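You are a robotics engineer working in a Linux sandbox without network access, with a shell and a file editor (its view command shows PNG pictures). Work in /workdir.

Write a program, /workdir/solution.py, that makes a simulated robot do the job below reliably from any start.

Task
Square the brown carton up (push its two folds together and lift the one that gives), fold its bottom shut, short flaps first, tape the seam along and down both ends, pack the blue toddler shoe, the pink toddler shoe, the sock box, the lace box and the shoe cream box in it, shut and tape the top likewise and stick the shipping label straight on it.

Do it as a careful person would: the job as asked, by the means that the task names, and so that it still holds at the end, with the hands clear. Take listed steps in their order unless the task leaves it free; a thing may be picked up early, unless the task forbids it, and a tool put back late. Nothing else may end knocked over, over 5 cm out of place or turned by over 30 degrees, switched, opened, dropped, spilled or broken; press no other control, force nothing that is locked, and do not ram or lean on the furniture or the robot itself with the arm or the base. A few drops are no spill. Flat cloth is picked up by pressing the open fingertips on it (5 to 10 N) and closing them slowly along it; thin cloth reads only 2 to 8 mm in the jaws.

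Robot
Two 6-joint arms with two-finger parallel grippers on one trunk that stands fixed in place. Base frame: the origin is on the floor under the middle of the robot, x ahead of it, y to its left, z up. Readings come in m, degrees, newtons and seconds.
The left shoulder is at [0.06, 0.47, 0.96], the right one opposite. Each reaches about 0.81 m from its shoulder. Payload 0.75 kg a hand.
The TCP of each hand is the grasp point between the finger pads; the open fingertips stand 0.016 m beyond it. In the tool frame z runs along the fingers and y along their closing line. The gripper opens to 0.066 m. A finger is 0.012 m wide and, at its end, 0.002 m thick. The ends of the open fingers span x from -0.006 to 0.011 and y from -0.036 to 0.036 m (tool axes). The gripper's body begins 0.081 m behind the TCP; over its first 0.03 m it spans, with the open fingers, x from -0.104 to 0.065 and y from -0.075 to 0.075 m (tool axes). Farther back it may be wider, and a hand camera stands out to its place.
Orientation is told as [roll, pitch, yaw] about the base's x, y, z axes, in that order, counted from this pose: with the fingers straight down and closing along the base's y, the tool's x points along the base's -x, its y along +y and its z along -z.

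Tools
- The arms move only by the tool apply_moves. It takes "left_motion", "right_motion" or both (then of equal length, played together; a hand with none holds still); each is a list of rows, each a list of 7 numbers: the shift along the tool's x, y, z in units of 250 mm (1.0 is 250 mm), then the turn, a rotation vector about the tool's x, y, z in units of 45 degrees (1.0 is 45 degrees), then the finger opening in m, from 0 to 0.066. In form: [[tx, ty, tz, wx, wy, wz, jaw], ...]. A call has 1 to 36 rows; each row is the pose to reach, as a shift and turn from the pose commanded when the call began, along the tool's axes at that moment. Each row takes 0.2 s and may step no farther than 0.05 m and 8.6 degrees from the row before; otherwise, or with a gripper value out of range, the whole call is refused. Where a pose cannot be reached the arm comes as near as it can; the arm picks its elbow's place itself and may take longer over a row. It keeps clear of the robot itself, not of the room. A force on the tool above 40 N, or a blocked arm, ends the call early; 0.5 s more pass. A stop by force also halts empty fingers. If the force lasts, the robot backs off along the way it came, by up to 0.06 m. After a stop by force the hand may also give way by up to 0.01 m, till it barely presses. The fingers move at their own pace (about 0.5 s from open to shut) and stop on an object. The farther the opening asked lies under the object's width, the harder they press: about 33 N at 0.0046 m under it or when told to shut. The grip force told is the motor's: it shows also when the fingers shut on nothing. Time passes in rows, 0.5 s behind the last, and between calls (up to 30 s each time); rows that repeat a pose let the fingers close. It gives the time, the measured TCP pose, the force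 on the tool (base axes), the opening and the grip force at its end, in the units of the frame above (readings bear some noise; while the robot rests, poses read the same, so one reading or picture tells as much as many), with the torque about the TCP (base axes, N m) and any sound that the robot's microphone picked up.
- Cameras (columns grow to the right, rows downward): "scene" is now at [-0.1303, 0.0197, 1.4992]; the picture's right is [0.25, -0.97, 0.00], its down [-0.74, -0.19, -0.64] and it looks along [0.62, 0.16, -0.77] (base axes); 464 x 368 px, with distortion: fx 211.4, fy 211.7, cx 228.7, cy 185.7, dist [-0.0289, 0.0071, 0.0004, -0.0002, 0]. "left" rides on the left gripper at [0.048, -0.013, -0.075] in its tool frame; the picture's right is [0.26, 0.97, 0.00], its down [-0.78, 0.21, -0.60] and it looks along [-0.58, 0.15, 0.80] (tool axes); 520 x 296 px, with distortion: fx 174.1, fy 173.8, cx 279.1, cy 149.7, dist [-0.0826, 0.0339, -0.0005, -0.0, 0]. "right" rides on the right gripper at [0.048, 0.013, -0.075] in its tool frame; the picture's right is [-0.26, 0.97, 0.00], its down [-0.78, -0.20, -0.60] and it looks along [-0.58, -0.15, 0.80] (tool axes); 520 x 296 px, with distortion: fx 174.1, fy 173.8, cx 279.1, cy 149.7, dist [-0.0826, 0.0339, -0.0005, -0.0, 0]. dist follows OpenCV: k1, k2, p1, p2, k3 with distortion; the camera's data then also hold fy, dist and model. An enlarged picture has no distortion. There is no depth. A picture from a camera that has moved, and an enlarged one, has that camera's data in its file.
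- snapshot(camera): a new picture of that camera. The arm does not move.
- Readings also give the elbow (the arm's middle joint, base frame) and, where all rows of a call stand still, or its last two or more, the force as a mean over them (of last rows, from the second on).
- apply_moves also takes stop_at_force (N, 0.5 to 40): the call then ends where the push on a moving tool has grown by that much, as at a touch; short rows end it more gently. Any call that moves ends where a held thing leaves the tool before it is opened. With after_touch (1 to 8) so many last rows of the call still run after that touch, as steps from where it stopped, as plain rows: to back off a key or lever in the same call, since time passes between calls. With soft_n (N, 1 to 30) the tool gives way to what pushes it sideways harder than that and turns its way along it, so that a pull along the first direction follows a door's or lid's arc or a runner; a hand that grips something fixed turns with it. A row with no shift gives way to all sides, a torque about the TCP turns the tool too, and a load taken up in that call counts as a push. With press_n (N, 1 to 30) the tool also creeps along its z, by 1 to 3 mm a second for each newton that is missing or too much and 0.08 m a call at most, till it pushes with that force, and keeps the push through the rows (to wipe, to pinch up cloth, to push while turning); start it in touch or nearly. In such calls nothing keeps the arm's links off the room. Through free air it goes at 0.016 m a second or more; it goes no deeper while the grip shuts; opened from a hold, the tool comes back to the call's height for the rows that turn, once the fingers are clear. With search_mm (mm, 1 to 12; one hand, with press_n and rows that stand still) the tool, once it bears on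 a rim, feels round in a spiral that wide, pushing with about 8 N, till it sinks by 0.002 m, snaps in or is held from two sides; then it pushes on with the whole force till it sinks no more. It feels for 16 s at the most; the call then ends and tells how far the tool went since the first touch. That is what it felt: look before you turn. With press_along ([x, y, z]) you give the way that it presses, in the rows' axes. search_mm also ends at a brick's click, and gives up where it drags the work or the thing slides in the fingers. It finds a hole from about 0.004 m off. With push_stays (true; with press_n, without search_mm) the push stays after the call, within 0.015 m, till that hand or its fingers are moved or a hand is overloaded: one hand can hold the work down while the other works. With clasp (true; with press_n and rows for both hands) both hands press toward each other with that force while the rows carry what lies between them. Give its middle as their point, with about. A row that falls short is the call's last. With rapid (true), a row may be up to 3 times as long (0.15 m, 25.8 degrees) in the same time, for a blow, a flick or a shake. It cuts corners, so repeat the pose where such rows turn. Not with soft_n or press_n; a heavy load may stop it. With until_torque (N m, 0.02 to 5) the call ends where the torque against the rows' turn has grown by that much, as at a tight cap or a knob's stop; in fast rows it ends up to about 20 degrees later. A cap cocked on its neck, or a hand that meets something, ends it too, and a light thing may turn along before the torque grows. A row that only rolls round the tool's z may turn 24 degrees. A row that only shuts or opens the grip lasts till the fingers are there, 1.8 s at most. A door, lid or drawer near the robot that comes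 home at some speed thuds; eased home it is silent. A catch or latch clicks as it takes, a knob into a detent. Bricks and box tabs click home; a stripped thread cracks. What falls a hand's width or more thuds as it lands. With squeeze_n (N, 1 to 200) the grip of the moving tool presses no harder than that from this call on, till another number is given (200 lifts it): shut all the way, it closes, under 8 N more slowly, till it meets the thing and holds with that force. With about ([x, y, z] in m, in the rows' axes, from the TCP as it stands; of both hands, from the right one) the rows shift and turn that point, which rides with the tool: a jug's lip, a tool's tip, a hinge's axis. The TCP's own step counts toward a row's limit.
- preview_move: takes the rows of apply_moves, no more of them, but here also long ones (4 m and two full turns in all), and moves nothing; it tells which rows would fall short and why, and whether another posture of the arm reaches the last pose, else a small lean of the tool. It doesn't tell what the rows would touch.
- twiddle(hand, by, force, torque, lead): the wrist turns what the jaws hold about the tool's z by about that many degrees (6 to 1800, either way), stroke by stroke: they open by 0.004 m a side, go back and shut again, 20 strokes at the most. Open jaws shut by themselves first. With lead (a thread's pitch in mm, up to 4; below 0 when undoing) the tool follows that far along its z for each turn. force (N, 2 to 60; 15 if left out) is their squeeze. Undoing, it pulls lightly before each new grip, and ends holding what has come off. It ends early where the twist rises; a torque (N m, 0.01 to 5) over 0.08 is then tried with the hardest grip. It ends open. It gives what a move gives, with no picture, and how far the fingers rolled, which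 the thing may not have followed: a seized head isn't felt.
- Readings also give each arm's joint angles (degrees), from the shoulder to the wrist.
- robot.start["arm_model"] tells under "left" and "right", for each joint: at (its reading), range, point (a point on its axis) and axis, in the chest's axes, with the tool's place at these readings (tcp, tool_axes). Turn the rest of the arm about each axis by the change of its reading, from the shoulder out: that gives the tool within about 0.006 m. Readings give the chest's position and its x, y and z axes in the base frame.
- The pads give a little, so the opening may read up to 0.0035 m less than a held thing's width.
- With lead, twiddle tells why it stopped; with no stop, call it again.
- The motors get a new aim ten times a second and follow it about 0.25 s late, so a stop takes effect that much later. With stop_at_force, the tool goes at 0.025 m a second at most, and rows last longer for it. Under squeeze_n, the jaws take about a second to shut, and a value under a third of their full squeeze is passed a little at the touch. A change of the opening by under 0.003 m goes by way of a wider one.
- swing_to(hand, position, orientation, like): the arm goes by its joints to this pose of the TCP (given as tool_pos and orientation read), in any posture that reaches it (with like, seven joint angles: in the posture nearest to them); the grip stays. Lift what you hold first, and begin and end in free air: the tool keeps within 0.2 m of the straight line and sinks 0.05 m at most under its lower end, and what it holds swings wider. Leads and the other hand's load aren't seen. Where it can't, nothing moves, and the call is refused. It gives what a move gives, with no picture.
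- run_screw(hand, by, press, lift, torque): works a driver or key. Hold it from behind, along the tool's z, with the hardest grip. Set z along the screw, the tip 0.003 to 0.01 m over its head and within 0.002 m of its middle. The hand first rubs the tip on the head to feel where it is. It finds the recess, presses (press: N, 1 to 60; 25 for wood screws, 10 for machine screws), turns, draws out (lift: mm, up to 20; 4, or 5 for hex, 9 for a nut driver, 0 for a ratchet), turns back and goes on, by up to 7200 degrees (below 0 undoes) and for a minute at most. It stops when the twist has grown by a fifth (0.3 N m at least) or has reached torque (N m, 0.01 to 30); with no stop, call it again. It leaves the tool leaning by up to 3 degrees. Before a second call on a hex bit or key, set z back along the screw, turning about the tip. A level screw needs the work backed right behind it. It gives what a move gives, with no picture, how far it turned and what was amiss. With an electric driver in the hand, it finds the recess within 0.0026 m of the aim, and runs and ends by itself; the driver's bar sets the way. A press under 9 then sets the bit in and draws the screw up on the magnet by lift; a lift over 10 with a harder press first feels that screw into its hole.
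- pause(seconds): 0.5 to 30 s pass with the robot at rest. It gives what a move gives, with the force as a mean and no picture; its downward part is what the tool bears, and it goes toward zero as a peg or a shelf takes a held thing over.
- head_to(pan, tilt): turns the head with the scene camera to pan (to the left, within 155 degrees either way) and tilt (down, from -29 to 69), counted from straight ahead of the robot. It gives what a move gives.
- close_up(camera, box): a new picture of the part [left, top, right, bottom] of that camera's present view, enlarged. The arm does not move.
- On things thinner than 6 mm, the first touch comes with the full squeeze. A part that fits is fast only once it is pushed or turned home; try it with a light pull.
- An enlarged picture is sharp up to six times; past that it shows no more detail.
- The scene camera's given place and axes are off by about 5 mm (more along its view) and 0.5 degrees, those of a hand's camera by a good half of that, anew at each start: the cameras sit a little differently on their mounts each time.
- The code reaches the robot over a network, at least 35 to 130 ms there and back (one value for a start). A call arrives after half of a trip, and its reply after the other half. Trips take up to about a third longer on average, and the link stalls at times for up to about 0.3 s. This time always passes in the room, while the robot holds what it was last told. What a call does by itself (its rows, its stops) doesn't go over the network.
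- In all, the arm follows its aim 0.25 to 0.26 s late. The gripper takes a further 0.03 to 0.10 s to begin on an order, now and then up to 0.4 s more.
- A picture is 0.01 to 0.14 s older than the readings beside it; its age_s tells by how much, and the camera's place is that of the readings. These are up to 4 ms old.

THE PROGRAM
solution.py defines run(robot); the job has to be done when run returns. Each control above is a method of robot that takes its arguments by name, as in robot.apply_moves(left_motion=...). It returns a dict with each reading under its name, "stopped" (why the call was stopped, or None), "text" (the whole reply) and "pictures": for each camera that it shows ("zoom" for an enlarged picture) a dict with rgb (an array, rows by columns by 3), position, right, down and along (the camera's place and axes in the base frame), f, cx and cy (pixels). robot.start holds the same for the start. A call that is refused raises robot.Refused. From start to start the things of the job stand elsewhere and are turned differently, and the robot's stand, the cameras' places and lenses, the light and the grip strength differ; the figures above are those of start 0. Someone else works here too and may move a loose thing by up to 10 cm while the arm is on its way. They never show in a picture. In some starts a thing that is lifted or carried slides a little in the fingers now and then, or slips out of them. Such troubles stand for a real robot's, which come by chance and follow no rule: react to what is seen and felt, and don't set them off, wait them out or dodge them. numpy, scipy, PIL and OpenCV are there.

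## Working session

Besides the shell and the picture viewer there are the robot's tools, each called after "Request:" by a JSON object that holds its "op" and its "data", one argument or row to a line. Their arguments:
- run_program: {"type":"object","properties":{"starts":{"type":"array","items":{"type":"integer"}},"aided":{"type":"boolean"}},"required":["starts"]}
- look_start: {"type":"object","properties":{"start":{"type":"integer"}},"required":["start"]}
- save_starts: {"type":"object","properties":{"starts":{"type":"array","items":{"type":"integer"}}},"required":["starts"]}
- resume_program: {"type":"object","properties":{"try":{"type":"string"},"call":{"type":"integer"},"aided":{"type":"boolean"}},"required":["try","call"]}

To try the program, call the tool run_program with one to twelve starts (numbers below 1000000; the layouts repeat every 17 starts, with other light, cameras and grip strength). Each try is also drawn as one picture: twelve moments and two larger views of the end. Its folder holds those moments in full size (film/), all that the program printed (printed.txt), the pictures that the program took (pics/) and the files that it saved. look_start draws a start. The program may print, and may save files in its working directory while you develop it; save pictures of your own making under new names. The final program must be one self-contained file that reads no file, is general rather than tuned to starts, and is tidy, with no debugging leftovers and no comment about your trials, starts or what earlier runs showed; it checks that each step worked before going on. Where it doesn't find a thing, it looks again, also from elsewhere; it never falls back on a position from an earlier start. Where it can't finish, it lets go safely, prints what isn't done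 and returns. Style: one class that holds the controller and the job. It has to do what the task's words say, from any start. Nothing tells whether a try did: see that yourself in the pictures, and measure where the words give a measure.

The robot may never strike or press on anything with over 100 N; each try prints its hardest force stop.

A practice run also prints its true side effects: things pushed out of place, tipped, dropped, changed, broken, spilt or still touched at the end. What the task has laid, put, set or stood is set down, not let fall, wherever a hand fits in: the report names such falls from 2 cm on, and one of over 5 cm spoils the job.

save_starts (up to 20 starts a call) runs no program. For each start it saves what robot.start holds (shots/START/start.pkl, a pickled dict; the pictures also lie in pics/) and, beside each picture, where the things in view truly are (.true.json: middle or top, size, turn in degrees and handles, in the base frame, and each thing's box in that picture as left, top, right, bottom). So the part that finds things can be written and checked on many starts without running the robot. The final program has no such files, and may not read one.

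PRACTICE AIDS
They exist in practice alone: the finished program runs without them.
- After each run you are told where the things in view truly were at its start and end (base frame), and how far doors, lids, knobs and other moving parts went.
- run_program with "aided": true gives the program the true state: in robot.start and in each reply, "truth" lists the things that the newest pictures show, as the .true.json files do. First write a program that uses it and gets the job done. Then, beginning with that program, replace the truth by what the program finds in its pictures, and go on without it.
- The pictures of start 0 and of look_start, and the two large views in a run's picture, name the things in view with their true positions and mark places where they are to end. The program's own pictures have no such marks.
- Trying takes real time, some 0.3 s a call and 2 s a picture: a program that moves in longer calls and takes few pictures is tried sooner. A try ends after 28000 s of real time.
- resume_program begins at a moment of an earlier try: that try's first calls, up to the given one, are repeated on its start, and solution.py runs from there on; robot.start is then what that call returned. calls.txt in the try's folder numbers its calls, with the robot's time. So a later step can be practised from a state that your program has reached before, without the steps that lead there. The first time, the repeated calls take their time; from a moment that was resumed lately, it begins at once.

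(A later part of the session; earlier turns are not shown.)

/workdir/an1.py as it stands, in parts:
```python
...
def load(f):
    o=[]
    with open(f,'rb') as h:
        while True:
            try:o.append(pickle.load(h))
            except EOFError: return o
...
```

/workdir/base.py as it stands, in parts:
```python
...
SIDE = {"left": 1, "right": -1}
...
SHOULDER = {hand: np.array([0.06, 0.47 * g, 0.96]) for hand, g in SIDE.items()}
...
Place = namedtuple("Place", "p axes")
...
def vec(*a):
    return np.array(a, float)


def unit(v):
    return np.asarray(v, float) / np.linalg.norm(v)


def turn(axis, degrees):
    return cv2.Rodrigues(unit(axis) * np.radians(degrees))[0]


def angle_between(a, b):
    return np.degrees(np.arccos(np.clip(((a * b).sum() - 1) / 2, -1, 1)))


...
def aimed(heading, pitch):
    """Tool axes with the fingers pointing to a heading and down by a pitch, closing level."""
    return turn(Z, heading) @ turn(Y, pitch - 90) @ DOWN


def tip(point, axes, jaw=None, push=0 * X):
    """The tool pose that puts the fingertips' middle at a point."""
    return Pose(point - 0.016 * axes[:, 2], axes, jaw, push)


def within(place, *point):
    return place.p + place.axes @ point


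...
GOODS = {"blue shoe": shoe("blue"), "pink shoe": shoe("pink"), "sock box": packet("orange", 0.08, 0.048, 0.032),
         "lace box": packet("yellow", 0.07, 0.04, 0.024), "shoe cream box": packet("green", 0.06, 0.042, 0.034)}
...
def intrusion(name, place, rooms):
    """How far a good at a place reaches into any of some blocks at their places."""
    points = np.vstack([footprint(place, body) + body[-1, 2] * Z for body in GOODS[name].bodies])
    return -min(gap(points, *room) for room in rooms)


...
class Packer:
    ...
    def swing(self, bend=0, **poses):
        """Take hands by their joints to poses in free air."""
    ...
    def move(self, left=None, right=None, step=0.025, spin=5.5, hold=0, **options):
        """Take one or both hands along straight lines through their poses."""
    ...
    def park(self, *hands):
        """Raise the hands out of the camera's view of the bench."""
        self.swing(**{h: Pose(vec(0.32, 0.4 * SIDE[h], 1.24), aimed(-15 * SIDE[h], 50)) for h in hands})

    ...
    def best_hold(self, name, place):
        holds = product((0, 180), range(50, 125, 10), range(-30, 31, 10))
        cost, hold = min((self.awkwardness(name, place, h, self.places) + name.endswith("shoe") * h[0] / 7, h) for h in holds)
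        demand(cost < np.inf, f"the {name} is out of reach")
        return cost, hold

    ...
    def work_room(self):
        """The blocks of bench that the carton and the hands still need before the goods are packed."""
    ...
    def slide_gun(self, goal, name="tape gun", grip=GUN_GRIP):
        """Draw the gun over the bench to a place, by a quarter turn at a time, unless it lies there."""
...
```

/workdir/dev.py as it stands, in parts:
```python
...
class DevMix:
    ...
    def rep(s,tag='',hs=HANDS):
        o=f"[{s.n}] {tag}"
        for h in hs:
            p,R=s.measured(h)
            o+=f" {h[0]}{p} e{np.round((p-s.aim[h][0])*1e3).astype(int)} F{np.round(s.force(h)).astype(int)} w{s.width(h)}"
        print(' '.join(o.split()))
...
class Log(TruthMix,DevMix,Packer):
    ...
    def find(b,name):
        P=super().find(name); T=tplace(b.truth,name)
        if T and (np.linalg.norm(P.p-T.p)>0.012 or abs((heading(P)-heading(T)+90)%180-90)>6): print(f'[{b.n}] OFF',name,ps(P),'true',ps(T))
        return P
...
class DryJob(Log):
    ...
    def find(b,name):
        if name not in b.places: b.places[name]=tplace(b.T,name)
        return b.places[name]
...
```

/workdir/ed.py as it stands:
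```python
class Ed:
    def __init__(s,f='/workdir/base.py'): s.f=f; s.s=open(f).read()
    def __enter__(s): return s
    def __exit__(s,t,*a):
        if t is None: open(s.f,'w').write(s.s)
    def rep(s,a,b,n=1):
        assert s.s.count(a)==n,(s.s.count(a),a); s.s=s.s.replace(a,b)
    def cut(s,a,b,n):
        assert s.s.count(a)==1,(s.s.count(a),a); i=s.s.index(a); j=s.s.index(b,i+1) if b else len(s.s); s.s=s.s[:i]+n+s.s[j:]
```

```bash
cd /workdir && sed -n 481,662p base.py | grep -v '^$' && sed -n 728,1130p base.py | grep -v '^$'
```

```text
class Packer:
    def __init__(self, robot):
        self.robot = robot
        self.reading = robot.start
        self.offset = {h: np.zeros(6) for h in HANDS}
        self.mount = np.zeros(6)
        self.scene = as_view(robot.start["pictures"]["scene"])
        self.sent = {h: self.as_read(h) for h in HANDS}
        self.aim = {h: Pose(*self.measured(h), 0.066) for h in HANDS}
        self.sense = {h: np.zeros(6) for h in HANDS}
        self.drift = {h: np.zeros(6) for h in HANDS}
        self.astray = set(HANDS)
        self.bench = self.box = self.flaps = self.held = self.gun_spot = self.gun_home = None
        self.carrying = ()
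        self.heard = ""
        self.floor, self.off_middle = dict.fromkeys(HANDS, 0), 0
        self.strip_laid = False
        self.places = {}
    # ---- arms ----
    def call(self, name, **arguments):
        reply = getattr(self.robot, name)(**arguments)
        if "left_tool_pos" in reply:
            self.reading = reply
        self.heard += str(reply.get("heard", ""))
        return reply
    def as_read(self, hand):
        axes = Rot.from_euler("xyz", self.reading[hand + "_orientation"], degrees=True).as_matrix()
        return np.array(self.reading[hand + "_tool_pos"]), axes @ DOWN
    def joints(self, hand):
        return np.delete(self.reading[hand + "_joint angles"], 2) + self.offset[hand]
    def measured(self, hand):
        return forward(hand, self.joints(hand))[:2]
    def tip_of(self, hand):
        return within(Place(*self.measured(hand)), 0, 0, 0.016)
    def width(self, hand):
        return self.reading[hand + "_gripper_width"]
    def order(self, hand, q, sense, pose):
        """The tool pose to ask for so that the joints truly come to rest at q."""
        return forward(hand, q - self.offset[hand] - self.drift[hand] + lag(hand, q, sense, pose))[:2]
    def settle(self, *hands):
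        """Let hands that touch nothing come to rest, and learn how far off their aim they do."""
        self.call("pause", seconds=0.6)
        for h in hands:
            miss = self.joints(h) - self.posture(h)
            if np.abs(miss).max() < 5:
                self.drift[h] = self.drift[h] + 0.7 * miss
    def realign(self, hand):
        """Give an arm its order outright; at first and after a motion was cut short, that is only roughly known."""
        self.drift[hand] = np.zeros(6)
        p, axes = self.order(hand, self.posture(hand), self.sense[hand], self.aim[hand])
        with suppress(self.robot.Refused):
            self.call("swing_to", hand=hand, position=p.tolist(), like=self.reading[hand + "_joint angles"],
                      orientation=Rot.from_matrix(axes @ DOWN).as_euler("xyz", degrees=True).tolist())
            self.sent[hand] = p, axes
            self.astray.remove(hand)
    def posture(self, hand):
        """The joint angles that the hand is aimed at."""
        q = nearest(hand, *self.aim[hand][:2], self.joints(hand))
        return self.joints(hand) if q is None else q
    def swing(self, bend=0, **poses):
        """Take hands by their joints to poses in free air."""
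        poses = {h: eased(h, pose) for h, pose in poses.items()}
        ends = {h: reaching(h, pose, bend) for h, pose in poses.items()}
        demand(all(q is not None for q in ends.values()), "a place is out of the arm's reach")
        for _ in range(3):
            reason = self.play({h: [(between(self.aim[h], pose, i / 8), q)
                                    for i, q in enumerate(arched(h, self.posture(h), ends[h]))] for h, pose in poses.items()})
            if not reason or self.reading["stopped"]:
                break
        demand(not reason, reason)
        for hand in sorted(self.astray & poses.keys()):
            self.realign(hand)
        self.settle(*poses)
    def move(self, left=None, right=None, step=0.025, spin=5.5, hold=0, **options):
        """Take one or both hands along straight lines through their poses."""
        corners = {h: w if isinstance(w, list) else [w] for h, w in zip(HANDS, (left, right)) if w is not None}
        ways = {h: [(self.aim[h], self.posture(h))] for h in corners}
        for i in range(max(map(len, corners.values()))):
            legs = {h: (ways[h][-1][0], w[min(i, len(w) - 1)]) for h, w in corners.items()}
            count = max(max(np.linalg.norm(b.p - a.p) / step, angle_between(a.axes, b.axes) / spin,
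                            np.linalg.norm(b.push - a.push) / 3) for a, b in legs.values())
            for h, (a, b) in legs.items():
                for t in np.linspace(0, 1, int(count) + 2)[1:]:
                    pose = eased(h, between(a, b, t))
                    q = nearest(h, pose.p, pose.axes, ways[h][-1][1])
                    demand(q is not None and margin(q) > 3, f"the {h} arm cannot follow its way")
                    ways[h].append((pose, q))
        reason = self.play({h: way + way[-1:] * hold for h, way in ways.items()}, **options)
        demand(not reason or "stop_at_force" in options, reason)
    def play(self, ways, **options):
        """Run through lists of (pose, joint angles) together, in rows that are short enough."""
        sense = dict(self.sense)
        orders = {h: [(way[0][0], self.order(h, way[0][1], sense[h], way[0][0]), sense[h])] for h, way in ways.items()}
        if all(np.abs(self.row(h, *orders[h][0][:2])[:6]).max() < 0.008 for h in ways):
            orders = {h: [] for h in ways}
        for i in range(1, len(next(iter(ways.values())))):
            count = max(rows_needed(h, way[i - 1][1], way[i][1]) for h, way in ways.items())
            for h, way in ways.items():
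                (a, qa), (b, qb) = way[i - 1:i + 1]
                for t in np.arange(1, count + 1) / count:
                    pose, sense[h] = between(a, b, t), np.clip(sense[h] + (qb - qa) / count / 0.15, -1, 1)
                    orders[h].append((pose, self.order(h, qa + t * (qb - qa), sense[h], pose), sense[h]))
        return self.send(orders, **options)
    def row(self, hand, pose, order):
        p, axes = self.sent[hand]
        turned = Rot.from_matrix(axes.T @ order[1]).as_rotvec(degrees=True)
        return np.r_[axes.T @ (order[0] - p) / 0.25, turned / 45, pose.jaw].tolist()
    def send(self, orders, **options):
        """Give the arms their orders, passing over slight shortfalls; tell why the motion was cut short, if it was."""
        while any(orders.values()):
            rows = {h + "_motion": [self.row(h, *o[:2]) for o in orders[h][:36]] for h in orders}
            reply = self.call("apply_moves", **rows, **options)
            if reply["stopped"]:
                for h in HANDS:
                    self.aim[h], self.sent[h] = Pose(*self.measured(h), self.aim[h].jaw), self.as_read(h)
                self.astray.update(HANDS)
                return reply["stopped"]
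            short = {key.split()[0]: text for key, text in reply.items() if "out of reach" in key}
            done = min((int(re.search(r"\d+", text)[0]) for text in short.values()), default=36)
            for h in orders:
                (self.aim[h], self.sent[h], self.sense[h]), orders[h] = orders[h][:done][-1], orders[h][done:]
            for h in short:
                self.astray.add(h)
                self.sent[h] = self.order(h, self.joints(h), self.sense[h], self.aim[h])
                self.aim[h] = Pose(*self.measured(h), *self.aim[h][2:])
            for h, text in short.items():
                step = self.row(h, *orders[h][0][:2]) if orders[h] else np.zeros(6)
                if not re.search(r"short by 0\.00", text) or np.linalg.norm(step[:3]) > 0.19 or np.linalg.norm(step[3:6]) > 0.185:
                    return f"the {h} hand falls short in {text}"
        return None
    def grip(self, hand, jaw, **options):
        self.move(**{hand: self.aim[hand]._replace(jaw=jaw)}, **options)
    def shifted(self, hand, shift, **changes):
        return self.aim[hand]._replace(p=self.aim[hand].p + shift, **changes)
    def park(self, *hands):
        """Raise the hands out of the camera's view of the bench."""
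        self.swing(**{h: Pose(vec(0.32, 0.4 * SIDE[h], 1.24), aimed(-15 * SIDE[h], 50)) for h in hands})
    # ---- camera ----
    def look(self, point, width, camera="scene"):
        """A close-up of a field that wide around a point, by the scene camera or that on a hand."""
        def placed(picture):
            view = as_view(picture)
            if camera == "scene":
                return remounted(view, self.mount)
            (read, read_axes), (p, axes) = self.as_read(camera), self.measured(camera)
            return view._replace(p=p + axes @ read_axes.T @ (view.p - read), axes=axes @ read_axes.T @ view.axes)
        whole = self.scene if camera == "scene" else placed(self.call("snapshot", camera=camera)["pictures"][camera])
        size = vec(*whole.rgb.shape[1::-1])
        half = size / 2 * min(1, width * whole.f / ((point - whole.p) @ whole.axes[:, 2]) / (1.26 * size[1]))
        middle = np.clip(project(whole, point), half, size - half)
        box = np.r_[middle - half, middle + half].round().astype(int).tolist()
        view = placed(self.call("close_up", camera=camera, box=box)["pictures"]["zoom"])
        if self.bench is None:
            return view
        if camera == "scene":
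            return sorted_out(view, self.bench, uncovered(view, [piece for h in HANDS for piece in arm_pieces(h, self.joints(h))]))
        paleness = view.rgb.min(axis=2)
        bench = np.median(view.rgb[paleness >= np.percentile(paleness, 65)], axis=0) + 1
        return sorted_out(view, bench, uncovered(view, finger_pieces(camera, self.joints(camera), self.width(camera))))
    def outlooks(self, name):
        """Ways to look for a thing: where it was last, at its part of the bench, and from the hands above that."""
        def from_above(point, height):
            hand = HANDS[int(point[1] < 0)]
            if hand in idle:
                self.swing(**{hand: Pose(vec(point[0] - 0.1, point[1], height), aimed(0, 110), 0.066)})
                yield point, 9, hand
                self.park(hand)
        (near, right), (far, left) = THINGS[name].area
        idle = [h for h in HANDS if not self.aim[h].push.any()]
        if name in self.places:
            last = self.places[name]
            if name in GOODS and self.box and self.screened(name, last):
                yield from from_above(last.p, 1.0)
            yield last.p, THINGS[name].field + 0.2, "scene"
            self.park(*idle)
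        for width in (0.8, 0.5):
            for y in np.linspace(right + width / 3, left - width / 3, int(2 * (left - right) / width) + 1):
                yield vec((near + far) / 2, y, TABLE), width, "scene"
        for y in np.clip(np.linspace(right, left, 5)[[2, 1, 3]], -0.5, 0.45):
            yield from from_above(vec(0.42, y, TABLE), 1.06)
    def screened(self, name, place):
        """Whether the carton, standing open for packing, hides some of a good from the scene camera."""
        rays = np.linspace(footprint(place, GOODS[name].bodies[0], -0.01), self.scene.p, 50)
        return gap(np.vstack(rays), PACKING, *THINGS["open carton"].bodies) < 0
    def find(self, name):
        thing = THINGS[name]
        for point, width, camera in self.outlooks(name):
            place = search(self.look(point, width, camera), thing, thing.area)
            if place:
                middle = within(place, *thing.parts[-1].corners.mean(axis=0)) if thing.field > 0.5 else place.p
                view = self.look(middle, thing.field, camera)
                place = search(view, thing, middle[:2] + thing.field * vec([-0.3], [0.3]))
                if place and convincing(view, thing.parts, place, thing.least):
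                    if camera in HANDS:
                        self.park(camera)
                    self.places[name] = place
                    return place
        raise RuntimeError(f"the {name} is nowhere to be seen")
    def find_tube(self):
        """The left fold of the lying carton, and by how much it is racked."""
        last = self.places["flat carton"]
        view = self.look(within(last, 0, -0.17, 0.06), 0.75)
        def model(x):
            return carton(True, x[3], [0] * 4), lying(nudged(last, x), x[3])
        x = fit(view, model, [vec(0, y, 0, rack) for y in (-50, 0, 50) for rack in (-85, -60, -40, -10)])
        demand(convincing(view, *model(x)), "the carton is not where it was laid")
        self.places["flat carton"] = nudged(last, x)
        return nudged(last, x), x[3]
    def find_box(self, *foldings):
        """Look where the standing carton has got to; its upper flaps should be folded in about one of these ways."""
        last, legs = self.box, self.box.p[2] > 0.9
        view = self.look(last.p - 0.04 * Z, 0.6)
        def attempt(folded):
            def model(x):
                return carton(legs, (-2 if legs else 2) + x[3] / 2, 2 * x[4:] + folded), nudged(last, x)
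            guesses = [np.r_[shift, np.zeros(5)] for shift in block(*[[-50, 0, 50]] * 3)]
            x = fit(view, model, guesses, np.r_[0, 0, 0, 1 + np.mean(folded), np.ones(4)])
            return *model(x), 2 * x[4:] + folded
        parts, place, flaps = max(map(attempt, foldings), key=lambda a: (tally(view, *a[:2]) * worth(a[0])).sum())
        agreeing, against = likeness(view, parts, place)
        demand(agreeing > 0.4 and against < 0.15, "the carton does not stand as it should")
        self.box, self.flaps = place, flaps
        return place
    def approach(self, hand, name, go_to):
        """Bring a hand up to a thing by go_to(place), again if it has been moved meanwhile; tell where it lies."""
        unmoved = False
        for _ in range(4):
            last, thing = self.places[name], THINGS[name]
            go_to(last)
            self.settle(hand)
            view = self.look(last.p, thing.field, hand)
            place = follow(view, thing.parts, last)
            self.note_glance(name, view, place)
            if convincing(view, thing.parts, place, max(0.25, thing.least)) and close(place, last, 0.015, 9):
                return partway(last, place, 0.5)
            if unmoved:
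                return last
            self.move(**{hand: self.shifted(hand, 0.1 * Z)})
            self.park(hand)
            unmoved = close(self.find(name), last, 0.01, 6)
        raise RuntimeError(f"the {name} does not stay in place")
    # ---- goods ----
    def holding(self, name, place, hold, up=0, jaw=None):
        """The right hand's pose on a good, for a hold of (heading, pitch, roll) in the good's axes."""
        point = vec(-0.02, 0, 0.018) if name.endswith("shoe") else vec(-0.008 * cs(hold[0])[0], 0, 0.008)
        point[2] += up + 0.025 * abs(cs(hold[2])[1])
        return tip(within(place, *point), place.axes @ turn(X, hold[2]) @ aimed(*hold[:2]), jaw)
    def tightness(self, name, place, hold, others):
        """The cost of how near the open hand comes to other things in this hold."""
        pose = self.holding(name, place, hold)
< truncated lines 251-278 >
...before the goods are packed."""
        rooms = [(PACKING, block([-0.11, 0.11], [-0.15, 0.15], [-1, 1])),
                 (Place(PACKING.p, np.eye(3)), block([0, 1], [-0.085, 1], [-1, 1]))]
        if self.box:
            return rooms
        flats = [partway(self.places["flat carton"], self.opening_place(), t) for t in (0, 0.5, 1)]
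        needs = block([-0.15, 0.15], [-0.44, 0.3], [-1, 1]), block([-0.09, 0.09], [-0.55, 0], [-1, 1])
        return [*rooms, *product(flats, needs), (self.racking_place(), block([-0.16, 0.16], [-0.29, 0.3], [-1, 1])),
                (PACKING, block([-0.05, 0.05], [-0.25, 0], [-0.06, 1]))]
    def spots(self, name, hold, view):
        """Bare places out of the way where a good can be set down and taken again, their costs and their footprints."""
        again = (0, 90, 0) if name.endswith("shoe") else (hold[0], 70, 0)
        body, rooms = GOODS[name].bodies[0], self.work_room()
        bare = among("bench white")[view.kinds].astype(np.uint8)
        for other in GOODS.keys() & self.places.keys():
            outline = np.vstack([footprint(self.places[other], b, 0.012) + z * Z for b in GOODS[other].bodies for z in b[:2, 2]])
            cv2.fillConvexPoly(bare, cv2.convexHull(project(view, outline).astype(np.int32)), 1)
        bare, places, costs = np.pad(~opened(bare == 0, 7), (0, 1)), [self.places[name]], [np.inf]
        for x, y, yaw in np.random.default_rng(0).uniform((0.26, -0.55, -180), (0.62, 0, 180), (int(2e6 * body[0, 0] ** 2), 3)):
            place = Place(vec(x, y, TABLE), turn(Z, yaw))
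            rim = footprint(place, body, 0.015)
            u, v = np.clip(project(view, rim), -1, view.kinds.shape[::-1]).astype(int).T
            if bare[v, u].all() and rim[:, 0].max() < 0.64 and intrusion(name, place, rooms) < -0.012:
                cost = sum(self.awkwardness(name, place, h, {"open carton": PACKING}) for h in ((*hold[:2], 0), again))
                if cost < np.inf:
                    places.append(place)
                    costs.append(cost + 15 * self.screened(name, place) - 40 * np.linalg.norm(place.p - PACKING.p))
        return places, np.array(costs), np.array([footprint(place, body)[::2] + 0.01 * Z for place in places])
    def plan_room(self, names):
        """Which good to set aside first, and where, so that all of these find room; another one may have to give way."""
        view, chance, plans = self.look(vec(0.42, -0.3, TABLE), 0.9), np.random.default_rng(0), []
        holds = {name: self.best_hold(name, self.places[name])[1] for name in GOODS if name in self.places}
        spots = {name: self.spots(name, hold, view) for name, hold in holds.items()}
        for trial in range(40 * len(names)):
            order = chance.permutation([name for name in holds if name in names or chance.random() < 0.25 * (not self.box)])
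            plan, total = dict(self.places), 0
            for name in order:
                places, costs, footprints = spots[name]
                room = clearance(footprints, name, plan)
                costs = costs + np.where(room < 0.012, np.inf, 0.9 / room.clip(0.012, 0.05))
                best = np.argmin(costs + chance.normal(0, trial % 20, len(costs)))
                total += 40 + costs[best] + self.awkwardness(name, plan[name], holds[name], plan)
                plan[name] = places[best]
            total += sum(self.tightness(name, plan[name], (0, 90, 0), plan) for name in holds)
            plans.append((total, str(order[0]), plan[order[0]]))
        total, name, place = min(plans, key=lambda entry: entry[0])
        demand(total < np.inf, "there is no room for the " + " and the ".join(names))
        return name, place
    def put_aside(self, *names):
        """Make one move toward getting these goods out of the way."""
        name, goal = self.plan_room(names)
        hold = (*self.pick(name)[:2], 0)
        self.swing(right=self.holding(name, goal, hold, 0.13))
        self.move(right=self.holding(name, goal, hold, 0.002), step=0.012)
        self.grip("right", 0.066)
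        self.carrying = ()
        self.move(right=self.holding(name, goal, hold, 0.13))
        self.places[name] = goal
        self.park("right")
    def make_room(self):
        self.gun_spot = self.gun_spot or self.find("tape gun")
        for _ in range(9):
            self.find("flat carton")
            crowding = [name for name in GOODS if intrusion(name, self.find(name), self.work_room()) > 0]
            if not crowding:
                return
            self.put_aside(*crowding)
        raise RuntimeError("the goods are still in the way")
    def pack(self, name, roll):
        """Lay a shoe heel first at the near end, or a box at the far end, with the hand rolled toward one side."""
        if name not in self.places:
            return
        for other in list(GOODS)[list(GOODS).index(name):]:
            self.find(other)
        is_shoe, self.places["open carton"] = name.endswith("shoe"), self.box
        cost, hold = self.best_hold(name, self.places[name])
        if cost > 25 or is_shoe and hold[0]:
            self.put_aside(name)
            self.find(name)
        hold = self.pick(name)
        self.swing(right=tip(vec(0.38, -0.28, 1.0), aimed(30, 85)))
        box = self.find_box(0)
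        y, pitch = (-0.066, np.clip(hold[1], 88, 100)) if is_shoe else (0.072, 67)
        def inside(roll, up, inward=0, aside=0):
            axes, (c, s) = turn(Y, -roll) @ aimed(90, pitch), np.abs(cs(roll))
            z = up - 0.107 + (0.018 * c + 0.027 * s if is_shoe else 0.008 * c + 0.024 * s)
            return tip(within(box, 0.098 * axes[0, 2] + np.sign(roll) * aside, y - np.sign(y) * inward, z), box.axes @ axes)
        self.move(right=inside(roll, 0.215, 0.026))
        self.settle("right")
        del self.places[name]
        for aside in (0, 0.006, -0.006):
            self.move(right=inside(roll, 0.057, 0.009, aside), step=0.014)
            self.move(right=inside(roll, 0, 0, aside), step=0.005)
            self.note(f"in {self.measured('right')[0][2] - self.aim['right'].p[2]:.3f}")
            if self.measured("right")[0][2] - self.aim["right"].p[2] < 0.015:
                break
        if abs(roll) < 10:
            self.move(right=inside(-6, 0.002), step=0.005)
        self.grip("right", min(0.066, self.width("right") + 0.012))
        self.carrying = ()
        self.move(right=inside(roll, 0.215, 0.026), step=0.015)
        self.park("right")
        self.note_goods()
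    # ---- carton ----
    # A standing carton's place is the middle of its shut top; y runs along the seam, away from the right arm.
    def racking_place(self):
        """Where the left fold is to lie while the carton is squared, clear of the tape gun."""
        return Place(vec(0.39, np.clip(self.gun_spot.p[1] - 0.26, 0.1, 0.22), TABLE), np.eye(3))
    def opening_place(self):
        """The nearest place of the flat carton at which the soft arms can push its folds together hard enough."""
        def give(hand, pose):
            q = reaching(hand, pose)
            return np.inf if q is None else np.linalg.norm(forward(hand, q + lag(hand, q, 0, pose))[0] - pose.p)
        fold = self.places["flat carton"]
        best = Place(vec(0.335, within(fold, 0, -0.1, 0)[1] + 0.1, TABLE), np.eye(3))
        places = (partway(fold, best, t) for t in np.linspace(0, 1, 21))
        return next((p for p in places if max(give(*hold) for hold in self.on_folds(p, 0, 30).items()) < 0.054
                     and abs(heading(p)) < 6), best)
    def on_folds(self, fold, angle, force=0, out=0, up=0):
        """The fingertips on both folds, with the short walls raised by an angle; past square the left fold is lifted.
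        The hands are pitched so that a fingertip that skims the bench meets the very middle of its fold."""
        (c, s), tilt, pitch = cs(angle), turn(X, max(0, angle - 93) / 2), min(74, 128 - angle)
        left = tilt @ (0, 0.262 + out, self.floor["left"] + 0.011 * cs(pitch)[0])
        right = tilt @ (0, -0.163 * c - out, self.floor["right"] + 0.0065 + 0.162 * s)
        edge, down = vec(self.off_middle, -0.258, up), min(force / 5, 2.5) * (angle == up == 0) * Z
        return {"left": tip(within(fold, *edge + left), fold.axes @ tilt @ aimed(-90, pitch), 0.044,
                            force * fold.axes @ (0, -0.9, -0.15) - down),
                "right": tip(within(fold, *edge + right), fold.axes @ aimed(90, min(60, 40 + angle / 3)), 0.044,
                             force * fold.axes @ unit(left - right + 0.02 * max(0, 1 - angle / 30) * Z) - down)}
    def move_folds(self, *way, step=0.006):
        self.move(**together([self.on_folds(*w) for w in way]), step=step)
    def resting(self, hand, force):
        """Whether the hand bears down on something with this force."""
        return self.reading[hand + "_wrist_force"][2] > force
    def take_folds(self):
        """Feel for the bench on both sides of the flat carton, and skim the fingertips over it up to the folds."""
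        last, self.floor = self.places["flat carton"], dict.fromkeys(HANDS, 0.007)
        self.off_middle = np.clip(0.32 - within(last, 0, -0.42, 0)[0], 0, 0.07)
        self.move_folds((last, 0, 0, 0.014, 0.025), step=0.025)
        self.settle(*HANDS)
        fold = self.places["flat carton"] = follow(self.look(within(last, 0, -0.21, 0), 0.7), FLAT, last)
        demand(close(fold, last, 0.03, 10), "the carton has been moved")
        self.move_folds((fold, 0, 0, 0.014, 0.02))
        for _ in range(10):
            self.move_folds((fold, 0, 0, 0.014))
            aloft = [h for h in HANDS if not self.resting(h, 8)]
            if not aloft:
                break
            self.floor.update({h: self.floor[h] - 0.002 for h in aloft})
        self.floor = {h: self.floor[h] + (self.measured(h)[0] - self.aim[h].p)[2] for h in HANDS}
        self.note(f"floor {np.round(list(self.floor.values()), 4)}")
        self.move_folds((fold, 0, 0, 0.014, 0.005))
        for force, out in ((0, 0.011), (0, 0.007), (0, 0.003), (1, 0), (3, 0), (6, 0), (9, 0), (13, 0)):
            self.move_folds((fold, 0, force, out))
            self.floor = {h: self.floor[h] + 0.001 * sum(self.resting(h, f) for f in (11, 17, 23)) for h in HANDS}
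        self.note(f"taken {np.round(list(self.floor.values()), 4)}")
        return fold
    def open_folds(self):
        """Push the folds of the flat carton together and lift the right one until the short walls are half up."""
        fold, goal = self.take_folds(), self.opening_place()
        if not close(fold, goal, 0.008, 2):
            way = [(partway(fold, goal, t), 0, 9, 0, 0.005) for t in np.linspace(0, 1, 5)]
            self.move_folds(*way, (goal, 0, 0, 0.014, 0.005), step=0.01)
            self.places["flat carton"] = goal
            fold = self.take_folds()
        self.move_folds((fold, 0, 22), (fold, 2, 28), (fold, 9, 30))
        self.note("pushed")
        self.move_folds(*[(fold, *w) for w in ((17, 29), (25, 24), (33, 17), (42, 9))])
        self.note("opened")
        slack = (self.measured("left")[0] - self.aim["left"].p - self.measured("right")[0] + self.aim["right"].p) @ fold.axes[:, 1]
        if slack > 0.012:
            self.move_folds((fold, 20, 9), (fold, 0, 7, 0, 0.003))
        demand(-0.018 < slack <= 0.012, "the folds do not give")
    def square_up(self):
        """Open the carton and go well past square, since the board springs back."""
        self.park(*HANDS)
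        goal, angle = self.racking_place(), 0
        with suppress(RuntimeError):
            angle = 90 + self.find_tube()[1]
        if angle < 20:
            self.make_room()
            self.swing(**self.on_folds(self.places["flat carton"], 0, 0, 0.014, 0.12))
            self.open_folds()
            angle = 42
        else:
            fold = self.places["flat carton"]
            self.swing(**self.on_folds(fold, angle, 0, 0.014, 0.12))
            self.move_folds((fold, angle, 0, 0.014), (fold, angle), (fold, angle, 9), (fold, max(angle, 42), 9))
            angle = max(angle, 42)
        self.move_folds(*[(partway(self.places["flat carton"], goal, t), angle, 7, 0, 0.005) for t in np.linspace(0, 1, 5)], step=0.012)
        self.places["flat carton"] = goal
        self.note("moved")
        self.move_folds(*[(goal, a, 6, 0, 0.002) for a in (*np.linspace(angle, 93, 4), 102, 111, 120, 130)], (goal, 137, 7), step=0.012)
        self.note("racked")
        self.call("pause", seconds=15)
        self.move_folds((goal, 125, 2), (goal, 110, 1), (goal, 93), step=0.012)
        self.move_folds((goal, 85, 0, 0.004), (goal, 85, 0, 0.04, 0.03), (goal, 80, 0, 0.07, 0.2), step=0.015)
        self.note("squared")
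        demand(self.find_tube()[1] > -13, "the carton is not square")
    def stand_up(self):
        """Pinch the bottom's short flaps and stand the carton on its other end."""
        if self.box:
            return
        fold, rack = self.find_tube()
        start, goal = lying(fold, rack), Place(vec(0.345, 0.03, UPENDED.p[2]), turn(Z, -8))
        def pinch(t, jaw, out=0, up=0):
            place, (c, s) = partway(start, goal, t), cs(90 * t)
            place.p[2] = TABLE + 0.0885 * c + 0.198 * s + up
            return {h: tip(within(place, 0.045, 0.127 * g + 0.045 * cs(rack)[1], 0.05 + out),
                           place.axes @ aimed(0, 112), jaw) for h, g in SIDE.items()}
        self.swing(**pinch(0, 0.06, 0.05, 0.13))
        self.move(**together([pinch(0, 0.06, 0.05), pinch(0, 0.06)]), step=0.015)
        self.move(**pinch(0, 0))
        self.note("pinch")
        demand(min(map(self.width, HANDS)) > 0.001, "a flap is not in the fingers")
        way = [pinch(t, 0, up=0.02) for t in np.linspace(0, 1, 10)]
        self.carrying = HANDS
        self.move(**together(way[:7]), step=0.02, spin=5)
        self.box = goal
        self.move(**together(way[7:]), step=0.02, spin=5)
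        self.move(**pinch(1, 0, up=-0.003), step=0.006)
        self.note("stood")
        self.carrying = ()
        self.move(**pinch(1, 0.05))
        self.move(**pinch(1, 0.05, 0.06))
    def slide(self, goal):
        """Draw the open carton to another place by its upright short flaps."""
        def pinch(place, up, jaw):
            return {h: tip(within(place, 0, 0.131 * g, 0.048 + up), place.axes @ turn(X, -8 * g) @ DOWN, jaw)
                    for h, g in SIDE.items()}
        for _ in range(3):
            self.park(*HANDS)
            box = self.find_box(0)
            if close(box, goal, 0.015, 4.5):
                return
            self.swing(**pinch(box, 0.07, 0.05))
            for way in ([(box, 0, 0.05)], [(box, 0, 0)], [(partway(box, goal, i / 6), 0.003, 0) for i in range(7)],
                        [(goal, 0, 0.04)], [(goal, 0.07, 0.04)]):
                self.move(**together([pinch(*w) for w in way]), step=0.014)
            self.box = goal
        raise RuntimeError("the carton does not follow the hands")
    def turn_over(self):
```

```bash
cd /workdir && sed -n 830,865p base.py | grep -v '^$' && sed -n 1248,1364p base.py | grep -v '^$' && sed -n 1445,1586p base.py | grep -v '^$'
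```

```text
    def tightness(self, name, place, hold, others):
        """The cost of how near the open hand comes to other things in this hold."""
        pose = self.holding(name, place, hold)
        return 2500 * max(0, 0.008 - clearance(pose.p + HAND @ pose.axes.T, name, others))
    def awkwardness(self, name, place, hold, others):
        """How far a hold is from the one that suits packing, with a surcharge for a tight fit; inf out of reach."""
        low, high = (reaching("right", self.holding(name, place, hold, up)) for up in (0, 0.14))
        if low is None or high is None or np.abs(low - high).max() > 60 or min(margin(low), margin(high), low[4]) < 9:
            return np.inf
        return abs(hold[1] - (92 if name.endswith("shoe") else 70)) + 1.3 * abs(hold[2]) + self.tightness(name, place, hold, others)
    def best_hold(self, name, place):
        holds = product((0, 180), range(50, 125, 10), range(-30, 31, 10))
        cost, hold = min((self.awkwardness(name, place, h, self.places) + name.endswith("shoe") * h[0] / 7, h) for h in holds)
        demand(cost < np.inf, f"the {name} is out of reach")
        return cost, hold
    def pick(self, name):
        def go_to(place):
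            hold = self.best_hold(name, place)[1]
            self.swing(right=self.holding(name, place, hold, 0.14, 0.066))
            self.move(right=self.holding(name, place, hold, 0.085))
        place = self.approach("right", name, go_to)
        hold = self.best_hold(name, self.places[name])[1]
        self.move(right=self.holding(name, place, hold), step=0.012)
        self.grip("right", 0)
        demand(0.015 < self.width("right") < 0.064, f"the {name} is not in the fingers")
        self.carrying = ("right",)
        self.move(right=self.holding(name, place, hold, 0.13), step=0.015)
        demand(self.width("right") > 0.015, f"the {name} has slipped from the fingers")
        return hold
    def work_room(self):
        """The blocks of bench that the carton and the hands still need before the goods are packed."""
    # ---- tape ----
    def gun_tilted(self, gun, angle, back, up=0, borne=0.7):
        """The left hand's pose with the gun's handle raised by an angle over its nose on the bench."""
        axes, (c, s) = gun.axes @ turn(Y, angle), cs(angle)
        grip = within(gun, *GUN_GRIP) + (0.2 * s + 0.019 * (c - 1) + up) * Z - back * gun.axes[:, 0]
        tool = axes @ self.held.axes.T
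        return Pose(grip + axes @ (GUN_ROLLER - GUN_GRIP) - tool @ self.held.p, tool, 0, borne * GUN_WEIGHT)
    def gun_at(self, y, z, lean, push=(0, 0), x=0, yaw=0, cant=14):
        """The left hand's pose that puts the roller there, with the gun leaning along the seam.
        The gun is canted so that a push on the roller's rim runs through the fingers and does not swivel it."""
        gun = self.box.axes @ turn(Z, yaw) @ turn(X, -lean) @ turn(Y, -cant) @ np.column_stack([-Z, -Y, -X])
        axes = gun @ self.held.axes.T
        push = self.box.axes @ (0, *push)
        return eased("left", Pose(within(self.box, x, y, z) - axes @ self.held.p, axes, 0, push + GUN_WEIGHT,
                                  np.cross(axes @ self.held.p, push + 1.5 * Z)), self.held.p)
    def roller(self):
        """Where the roller has got to, in the carton's axes."""
        return (within(Place(*self.measured("left")), *self.held.p) - self.box.p) @ self.box.axes
    def find_roller(self):
        """Look how the gun sits in the fingers."""
        self.settle("left")
        p, axes = self.measured("left")
        pivot, last = p + axes @ within(self.held, *GUN_GRIP - GUN_ROLLER), axes @ self.held.axes
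        view = self.look(pivot - last @ GUN_GRIP, 0.42)
        def model(x):
            turned = last @ Rot.from_rotvec(x[3:] / 2, degrees=True).as_matrix()
            return GUN, Place(pivot + last @ x[:3] / 1000 - turned @ GUN_GRIP, turned)
        x = fit(view, model, [vec(0, 0, 0, 0, a, 0) for a in (-30, 0, 30)], vec(2, 20, 6, 2, 0.3, 2))
        demand(convincing(view, *model(x)), "the tape gun is not in the fingers")
        gun = model(x * (1, 0, 1, 0, 1, 0))[1]
        self.held = Place(axes.T @ (within(gun, *GUN_ROLLER) - p), axes.T @ gun.axes)
    def grip_gun(self, name, grip, slant):
        def over(gun, up):
            return Pose(within(gun, *grip) + up * Z, gun.axes @ slant, 0.054)
        def go_to(gun):
            self.swing(left=over(gun, 0.22))
            self.move(over(gun, 0.05))
        gun = self.approach("left", name, go_to)
        self.move(over(gun, 0), step=0.01)
        self.grip("left", 0)
        demand(0.018 < self.width("left") < 0.027, "the tape gun's handle is not in the fingers")
        self.gun_home, self.places[name] = self.gun_home or gun, gun
        return gun
    def slide_gun(self, goal, name="tape gun", grip=GUN_GRIP):
        """Draw the gun over the bench to a place, by a quarter turn at a time, unless it lies there."""
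        def twist(slant):
            postures = [reaching("left", eased("left", Pose(within(place, *grip), place.axes @ slant))) for place in way]
            return max(np.inf if q is None else abs(q[5]) for q in postures)
        for _ in range(5):
            self.park("left")
            gun = self.find(name)
            angle = angle_between(gun.axes, goal.axes)
            if np.linalg.norm(gun.p - goal.p) < 0.025 and angle < 7:
                return
            way = [Place(partway(gun, goal, min(1, 2 * t)).p, partway(gun, goal, t * t * 95 / max(95, angle)).axes)
                   for t in np.linspace(0, 1, 7)]
            slant = min(DOWN, turn(Z, 180) @ DOWN, key=twist)
            self.grip_gun(name, grip, slant)
            self.move([Pose(within(place, *grip), place.axes @ slant) for place in way[1:]], step=0.012, spin=4)
            self.places[name] = way[-1]
            self.grip("left", 0.054)
            self.move(self.shifted("left", 0.15 * Z))
        raise RuntimeError("the tape gun does not follow the hand")
    def right_gun(self):
        """Tip a gun that has fallen on its other side back over its nose, letting its handle swivel in a light grip."""
        name, grip, length = "overturned gun", vec(-0.11, 0.018, -0.004), 0.258
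        self.slide_gun(Place(vec(0.49, min(0.56, self.gun_spot.p[1]), 0.769), turn(Z, 180)), name, GUN_GRIP * (1, -1, 1))
        gun = self.grip_gun(name, grip, turn(Z, 180) @ DOWN)
        nose = within(gun, *grip + 0.27 * length * X)
        self.move([self.aim["left"]._replace(p=nose + gun.axes @ (-length * c, 0, length * s)) for c, s in map(cs, range(70, 181, 10))],
                  step=0.012, squeeze_n=11)
        self.grip("left", 0.054, squeeze_n=200)
        self.move(self.shifted("left", 0.15 * Z))
        del self.places[name]
    def fetch_gun(self):
        """Take the gun backhanded; for that its nose has to point well to the left of the arm."""
        self.park("left")
        try:
            self.find("tape gun")
        except RuntimeError:
            self.right_gun()
        spot = np.maximum(self.gun_spot.p, 0.42 * X)
        x, y, _ = spot - SHOULDER["left"]
        self.slide_gun(Place(spot, turn(Z, np.degrees(np.arctan2(y, x)) + 22)))
        gun = self.grip_gun("tape gun", GUN_GRIP, GUN_SLANT)
        self.held = Place(GUN_SLANT.T @ (GUN_ROLLER - GUN_GRIP), GUN_SLANT.T)
        way = ((15, 0.01), (30, 0.02), (45, 0.03), (58, 0.04), (70, 0.047), (70, 0.047, 0.05))
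        self.move([self.gun_tilted(gun, *w) for w in way], step=0.015)
    def lay_gun_down(self):
        """Set the nose on the bench and lower the handle, swivelling the gun back to how it was gripped."""
        gun = self.places["tape gun"]
        self.move(self.shifted("left", max(0, 0.07 - self.roller()[2]) * Z, push=GUN_WEIGHT, twist=0 * X))
        self.roll(GUN_ROUND[0], step=0.025)
        self.find_roller()
        self.move(self.gun_tilted(gun, 70, 0.047, 0.05, 1))
        way = [self.gun_tilted(gun, *w) for w in ((62, 0.03, 0.02), (62, 0.03, 0.004), (50, 0.07, 0.004), (38, 0.1, 0.004), (25, 0.1, 0.004))]
        self.held = Place(GUN_SLANT.T @ self.held.axes.T @ self.held.p, GUN_SLANT.T)
        self.move(way + [self.gun_tilted(gun, 12, 0, 0.004), self.gun_tilted(gun, 0, 0, 0, 0)], step=0.015)
        self.grip("left", 0.054)
        self.held = None
        self.move(left=self.shifted("left", 0.25 * Z))
    def seal(self):
        if not self.strip_laid:
            self.shut()
            self.fetch_gun()
            self.lay_strip()
            self.strip_laid = True
            self.move(right=self.shifted("right", 0.1 * Z, push=0 * Z))
            self.lay_gun_down()
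        self.strip_laid = False
        self.check_strip()
    # ---- label ----
    def draw_aside(self):
        """Press on the taped carton and draw it away from the label's feeder."""
        def on_top(place, up, force=0):
            return tip(place.p + up * Z, place.axes @ aimed(90, 55), 0.066, -force * Z)
        for _ in range(3):
            self.park(*HANDS)
            box = self.find_box(90)
            if close(box, LABELLING, 0.025, 15):
                return
            self.swing(right=on_top(box, 0.08))
            self.move(right=[on_top(box, 0.004), on_top(box, 0.004, 14), on_top(LABELLING, 0.004, 14), on_top(LABELLING, 0.06)],
                      step=0.012)
            self.box = LABELLING
        raise RuntimeError("the carton does not follow the hand")
    def label_spot(self):
        """The label's place: along the middle of the nearer long flap."""
        return Place(within(self.box, -0.0435, 0, 0), self.box.axes @ turn(Z, -90))
    def dab(self, label, x, y, up, force=0):
        return tip(within(label, x, y, up), self.box.axes @ aimed(100, 50), 0, -force * Z)
    def stick_label(self):
        """Pinch the label's free end, peel it off, lay its far end on the carton and hold that down while letting go."""
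        def pinch(place, x, z, pitch, jaw=0):
            return tip(within(place, x, 0, z), place.axes @ aimed(0, pitch) @ turn(Z, -90), jaw)
        def go_to(label):
            self.swing(left=pinch(label, -0.08, 0.14, 10, 0.03), bend=-1)
            self.move(pinch(label, -0.08, 0, 30, 0.03))
        def in_hand(x):
            return drooping(14, 19 + x[3]), nudged(Place(spot.p + 0.075 * Z, spot.axes), x)
        self.find("label")
        self.find_box(90)
        label, spot = self.approach("left", "label", go_to), self.label_spot()
        self.move(pinch(label, -0.044, 0.002, 30, 0.03), step=0.008)
        self.grip("left", 0)
        self.move([pinch(label, -0.06, 0.02, 30), pinch(label, -0.1, 0.05, 25), pinch(label, -0.14, 0.15, 10)], step=0.01)
        self.move([pinch(spot, -0.15, 0.12, 10), pinch(spot, -0.045, 0.1, 10), pinch(spot, -0.044, 0.072, 14)])
        self.settle("left")
        view = self.look(spot.p + 0.05 * Z, 0.3)
        off = fit(view, in_hand, [np.zeros(4)])
        self.note_label(view, spot, in_hand(off)[1])
        demand(convincing(view, *in_hand(off), 0.3), "the label is not in the fingers")
        over = nudged(spot, off.clip(-3, 3) - off)
        self.move([pinch(over, -0.044, 0.07, 14), pinch(over, -0.042, 0.03, 28), pinch(over, -0.042, 0.015, 35)], step=0.008)
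        self.swing(right=self.dab(spot, 0.035, 0, 0.1))
        self.move(right=[self.dab(spot, 0.035, 0, 0.01), self.dab(spot, 0.035, 0, 0.004, 8)], step=0.012)
        self.grip("left", 0.014)
        self.move([pinch(over, -0.08, 0.018, 35, 0.014), pinch(over, -0.14, 0.08, 35, 0.014)], step=0.008)
        self.move(right=self.dab(spot, 0.035, 0, 0.04))
    def press_label(self):
        """Dab the label down all over, since rubbing would drag the carton along."""
        self.park("left")
        spot = self.label_spot()
        self.swing(right=self.dab(spot, 0.045, 0, 0.05))
        for y, x in product((0, -0.026, 0.026), (0.045, 0.015, -0.015, -0.045)):
            self.move(right=[self.dab(spot, x, y, *touch) for touch in ((0.025,), (0.004,), (0.004, 8))], step=0.012)
            self.move(right=self.dab(spot, x, y, 0.025))
        self.park("right")
        view = self.look(spot.p, 0.3)
        seen = follow(view, LABEL, spot)
        self.note_label(view, spot, seen)
        demand(convincing(view, LABEL, seen, 0.3) and close(seen, spot, 0.03, 10), "the label does not lie straight on the top")
    # ---- the job ----
    def let_go(self):
        """After a mishap, set down what the hands hold and take them out of the way."""
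        def lower():
            room = min(lowest(h, self.joints(h)) for h in self.carrying) - TABLE
            self.move(**{h: self.shifted(h, -room * Z) for h in self.carrying}, stop_at_force=20)
        def release(up):
            self.move(**{h: self.shifted(h, up * Z, jaw=min(0.066, self.width(h) + 0.015), push=0 * X) for h in free},
                      squeeze_n=200)
        if self.width("left") < 0.015:
            self.held = None
        free = HANDS[1:] if self.held else HANDS
        laden = len(self.carrying) == 2 or self.carrying and self.width("right") > 0.015
        actions = [lower] * bool(laden) + [lambda: release(0), lambda: release(0.13), lambda: self.park(*free)]
        for action in actions + [self.lay_gun_down] * bool(self.held) + [lambda: self.park(*HANDS)]:
            with suppress(RuntimeError, self.robot.Refused):
                action()
        self.carrying = ()
    def steps(self):
        """What is to be done, in order: (words, method, arguments)."""
        return [("check the cameras and arms", self.calibrate),
                ("make room on the bench", self.make_room),
                ("square the carton up", self.square_up),
                ("stand it on end", self.stand_up),
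                ("set it ready for taping", self.slide, UPENDED),
                ("shut and tape its bottom", self.seal),
                ("turn it upright", self.turn_over),
                ("set it ready for packing", self.slide, PACKING),
                *[(f"pack the {name}", self.pack, name, roll) for name, roll in zip(GOODS, (22, -22, -30, 4, 30))],
                ("set the carton ready for taping", self.slide, CLOSING),
                ("shut and tape its top", self.seal),
                ("put the tape gun back", lambda: self.slide_gun(self.gun_home)),
                ("draw the carton aside", self.draw_aside),
                ("stick the label on", self.stick_label),
                ("press the label down", self.press_label)]
    def attempt(self, words, method, *arguments):
        """Try a step a few times; tell whether it worked."""
        for _ in range(4):
            try:
                method(*arguments)
                return True
            except (RuntimeError, self.robot.Refused) as trouble:
                print(f"Could not {words}: {trouble}")
                self.let_go()
        return False
    def run(self):
        steps = self.steps()
        while steps and self.attempt(*steps[0]):
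            del steps[0]
        print("Not done: " + ", ".join(step[0] for step in steps) if steps else "The carton is packed, taped and labelled.")
def run(robot):
    Packer(robot).run()
```

```bash
cd /workdir && cat > /tmp/e1.py <<'EOF'
from ed import Ed
with Ed() as e:
    e.rep('''        raise RuntimeError(f"the {name} does not stay in place")
''','''        raise RuntimeError(f"the {name} does not stay in place")

    def draw_near(self, hand, name, top):
        """Press on a point on top of a thing that cannot be gripped where it lies, and draw it toward easy reach."""
        def on_top(shift, force=0):
            return tip(point + shift, aimed(bearing(point - SHOULDER[hand]), 75), 0.025, -force * Z)

        place = self.places[name]
        point = within(place, *top)
        pull = 0.08 * unit(vec(0.45, 0.42 * SIDE[hand], point[2]) - point)
        self.swing(**{hand: on_top(0.12 * Z)})
        self.move(**{hand: [on_top(0.004 * Z), on_top(0 * Z, 7), on_top(pull, 7), on_top(pull), on_top(pull + 0.12 * Z)]}, step=0.01)
        self.places[name] = place._replace(p=place.p + pull)
        self.park(hand)
''')
    e.rep('''def heading(place):
    return np.degrees(np.arctan2(place.axes[1, 0], place.axes[0, 0]))
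''','''def bearing(v):
    return np.degrees(np.arctan2(v[1], v[0]))


def heading(place):
    return bearing(place.axes[:, 0])
''')
    e.rep('''        x, y, _ = spot - SHOULDER["left"]
        self.slide_gun(Place(spot, turn(Z, np.degrees(np.arctan2(y, x)) + 22)))''','''        self.slide_gun(Place(spot, turn(Z, bearing(spot - SHOULDER["left"]) + 22)))''')
    e.rep('''        for _ in range(5):
            self.park("left")
            gun = self.find(name)
            angle = angle_between(gun.axes, goal.axes)
            if np.linalg.norm(gun.p - goal.p) < 0.025 and angle < 7:
                return
''','''        for _ in range(7):
            self.park("left")
            gun = self.find(name)
            angle, handle = angle_between(gun.axes, goal.axes), within(gun, *grip)
            if np.linalg.norm(gun.p - goal.p) < 0.025 and angle < 7:
                return
            if handle[0] < 0.25 or np.linalg.norm(handle - SHOULDER["left"]) > 0.63:
                self.draw_near("left", name, (0.035, 0, 0.026))
                continue
''')
    e.rep('''    def pick(self, name):
''','''    def find_in_reach(self, name):
        for _ in range(3):
            place = self.find(name)
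            with suppress(RuntimeError):
                self.best_hold(name, place)
                break
            self.draw_near("right", name, (0.04, 0, 0.04) if name.endswith("shoe") else GOODS[name].bodies[0][-1] * Z)
        return place

    def pick(self, name):
''')
    e.rep("if intrusion(name, self.find(name), self.work_room()) > 0]","if intrusion(name, self.find_in_reach(name), self.work_room()) > 0]")
    e.rep("            self.find(other)\n","            self.find_in_reach(other)\n")
EOF
python /tmp/e1.py 2>&1 || PYTHONPATH=/workdir python /tmp/e1.py; grep -n "def jobs" -A32 dev.py; grep -n "def job(" -A50 dev.py
```

```text
323:def jobs(robot,run,D,**k):
324-    s=int(os.getcwd().split('start')[1]); call,first,last,*bf=D[s]
325-    job(robot,first,last,(f'{run}_start{s}',call),before=bf[0] if bf else None,**k)
326-rd=lambda f:cv2.imread(f)[...,::-1].copy()
327-zooms=lambda r:sorted(glob.glob(rundir(r)+'/pics/*zoom.png'),key=lambda f:int(os.path.basename(f).split('_')[0]))
308:def job(robot,first=0,last=99,AT=None,extra=None,retry=False,before=None):
309-    import contextlib,traceback
310-    b=Log(robot); err=None
311-    if AT: b.restore(*AT)
312-    if before: before(b)
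313-    for h in HANDS: robot.start['pictures'].setdefault(h,dict(rgb=np.zeros((296,520,3))))
314-    with open('log.txt','w',buffering=1) as o, contextlib.redirect_stdout(o):
315-        try:
316-            for i,(w,f,*a) in list(enumerate(b.steps()))[first:last+1]:
317-                print(f'== {i} @{b.n}')
318-                if not retry: f(*a)
319-                elif not b.attempt(w,f,*a): raise RuntimeError(f'step {i}')
320-            if extra: extra(b)
321-        except Exception as e: err=f"ERR {repr(e)[:200]} {[f'{x.name}:{x.lineno}' for x in traceback.extract_tb(e.__traceback__)][1:]}"; print(err)
322-    b.dump(); print((err or 'END')[:60],b.n)
323-def jobs(robot,run,D,**k):
324-    s=int(os.getcwd().split('start')[1]); call,first,last,*bf=D[s]
325-    job(robot,first,last,(f'{run}_start{s}',call),before=bf[0] if bf else None,**k)
326-rd=lambda f:cv2.imread(f)[...,::-1].copy()
327-zooms=lambda r:sorted(glob.glob(rundir(r)+'/pics/*zoom.png'),key=lambda f:int(os.path.basename(f).split('_')[0]))
```

```bash
cd /workdir && cat > /tmp/g.py <<'EOF'
import sys; sys.path.insert(0,'/workdir')
from dev import *
import json,glob
for s in range(17):
    t=json.load(open(f'shots/{s}/pics/000_scene.true.json'))
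    t=t if isinstance(t,list) else t.get('things',t)
    for o in t:
        if 'gun' in o['name']: print(s,{k:v for k,v in o.items() if k not in('box','name')})
EOF
python /tmp/g.py | cut -c1-250
```

```text
3 {'centre': [0.48, 0.433, 0.769], 'size': [0.307, 0.125, 0.058], 'yaw': -2.0, 'tilt': 0, 'foot_top_z': [0.74, 0.798], 'handles': [[0.386, 0.42, 0.769]]}
11 {'centre': [0.436, 0.577, 0.769], 'size': [0.307, 0.125, 0.058], 'yaw': 22.0, 'tilt': 0, 'foot_top_z': [0.74, 0.798], 'handles': [[0.355, 0.527, 0.769]]}
```

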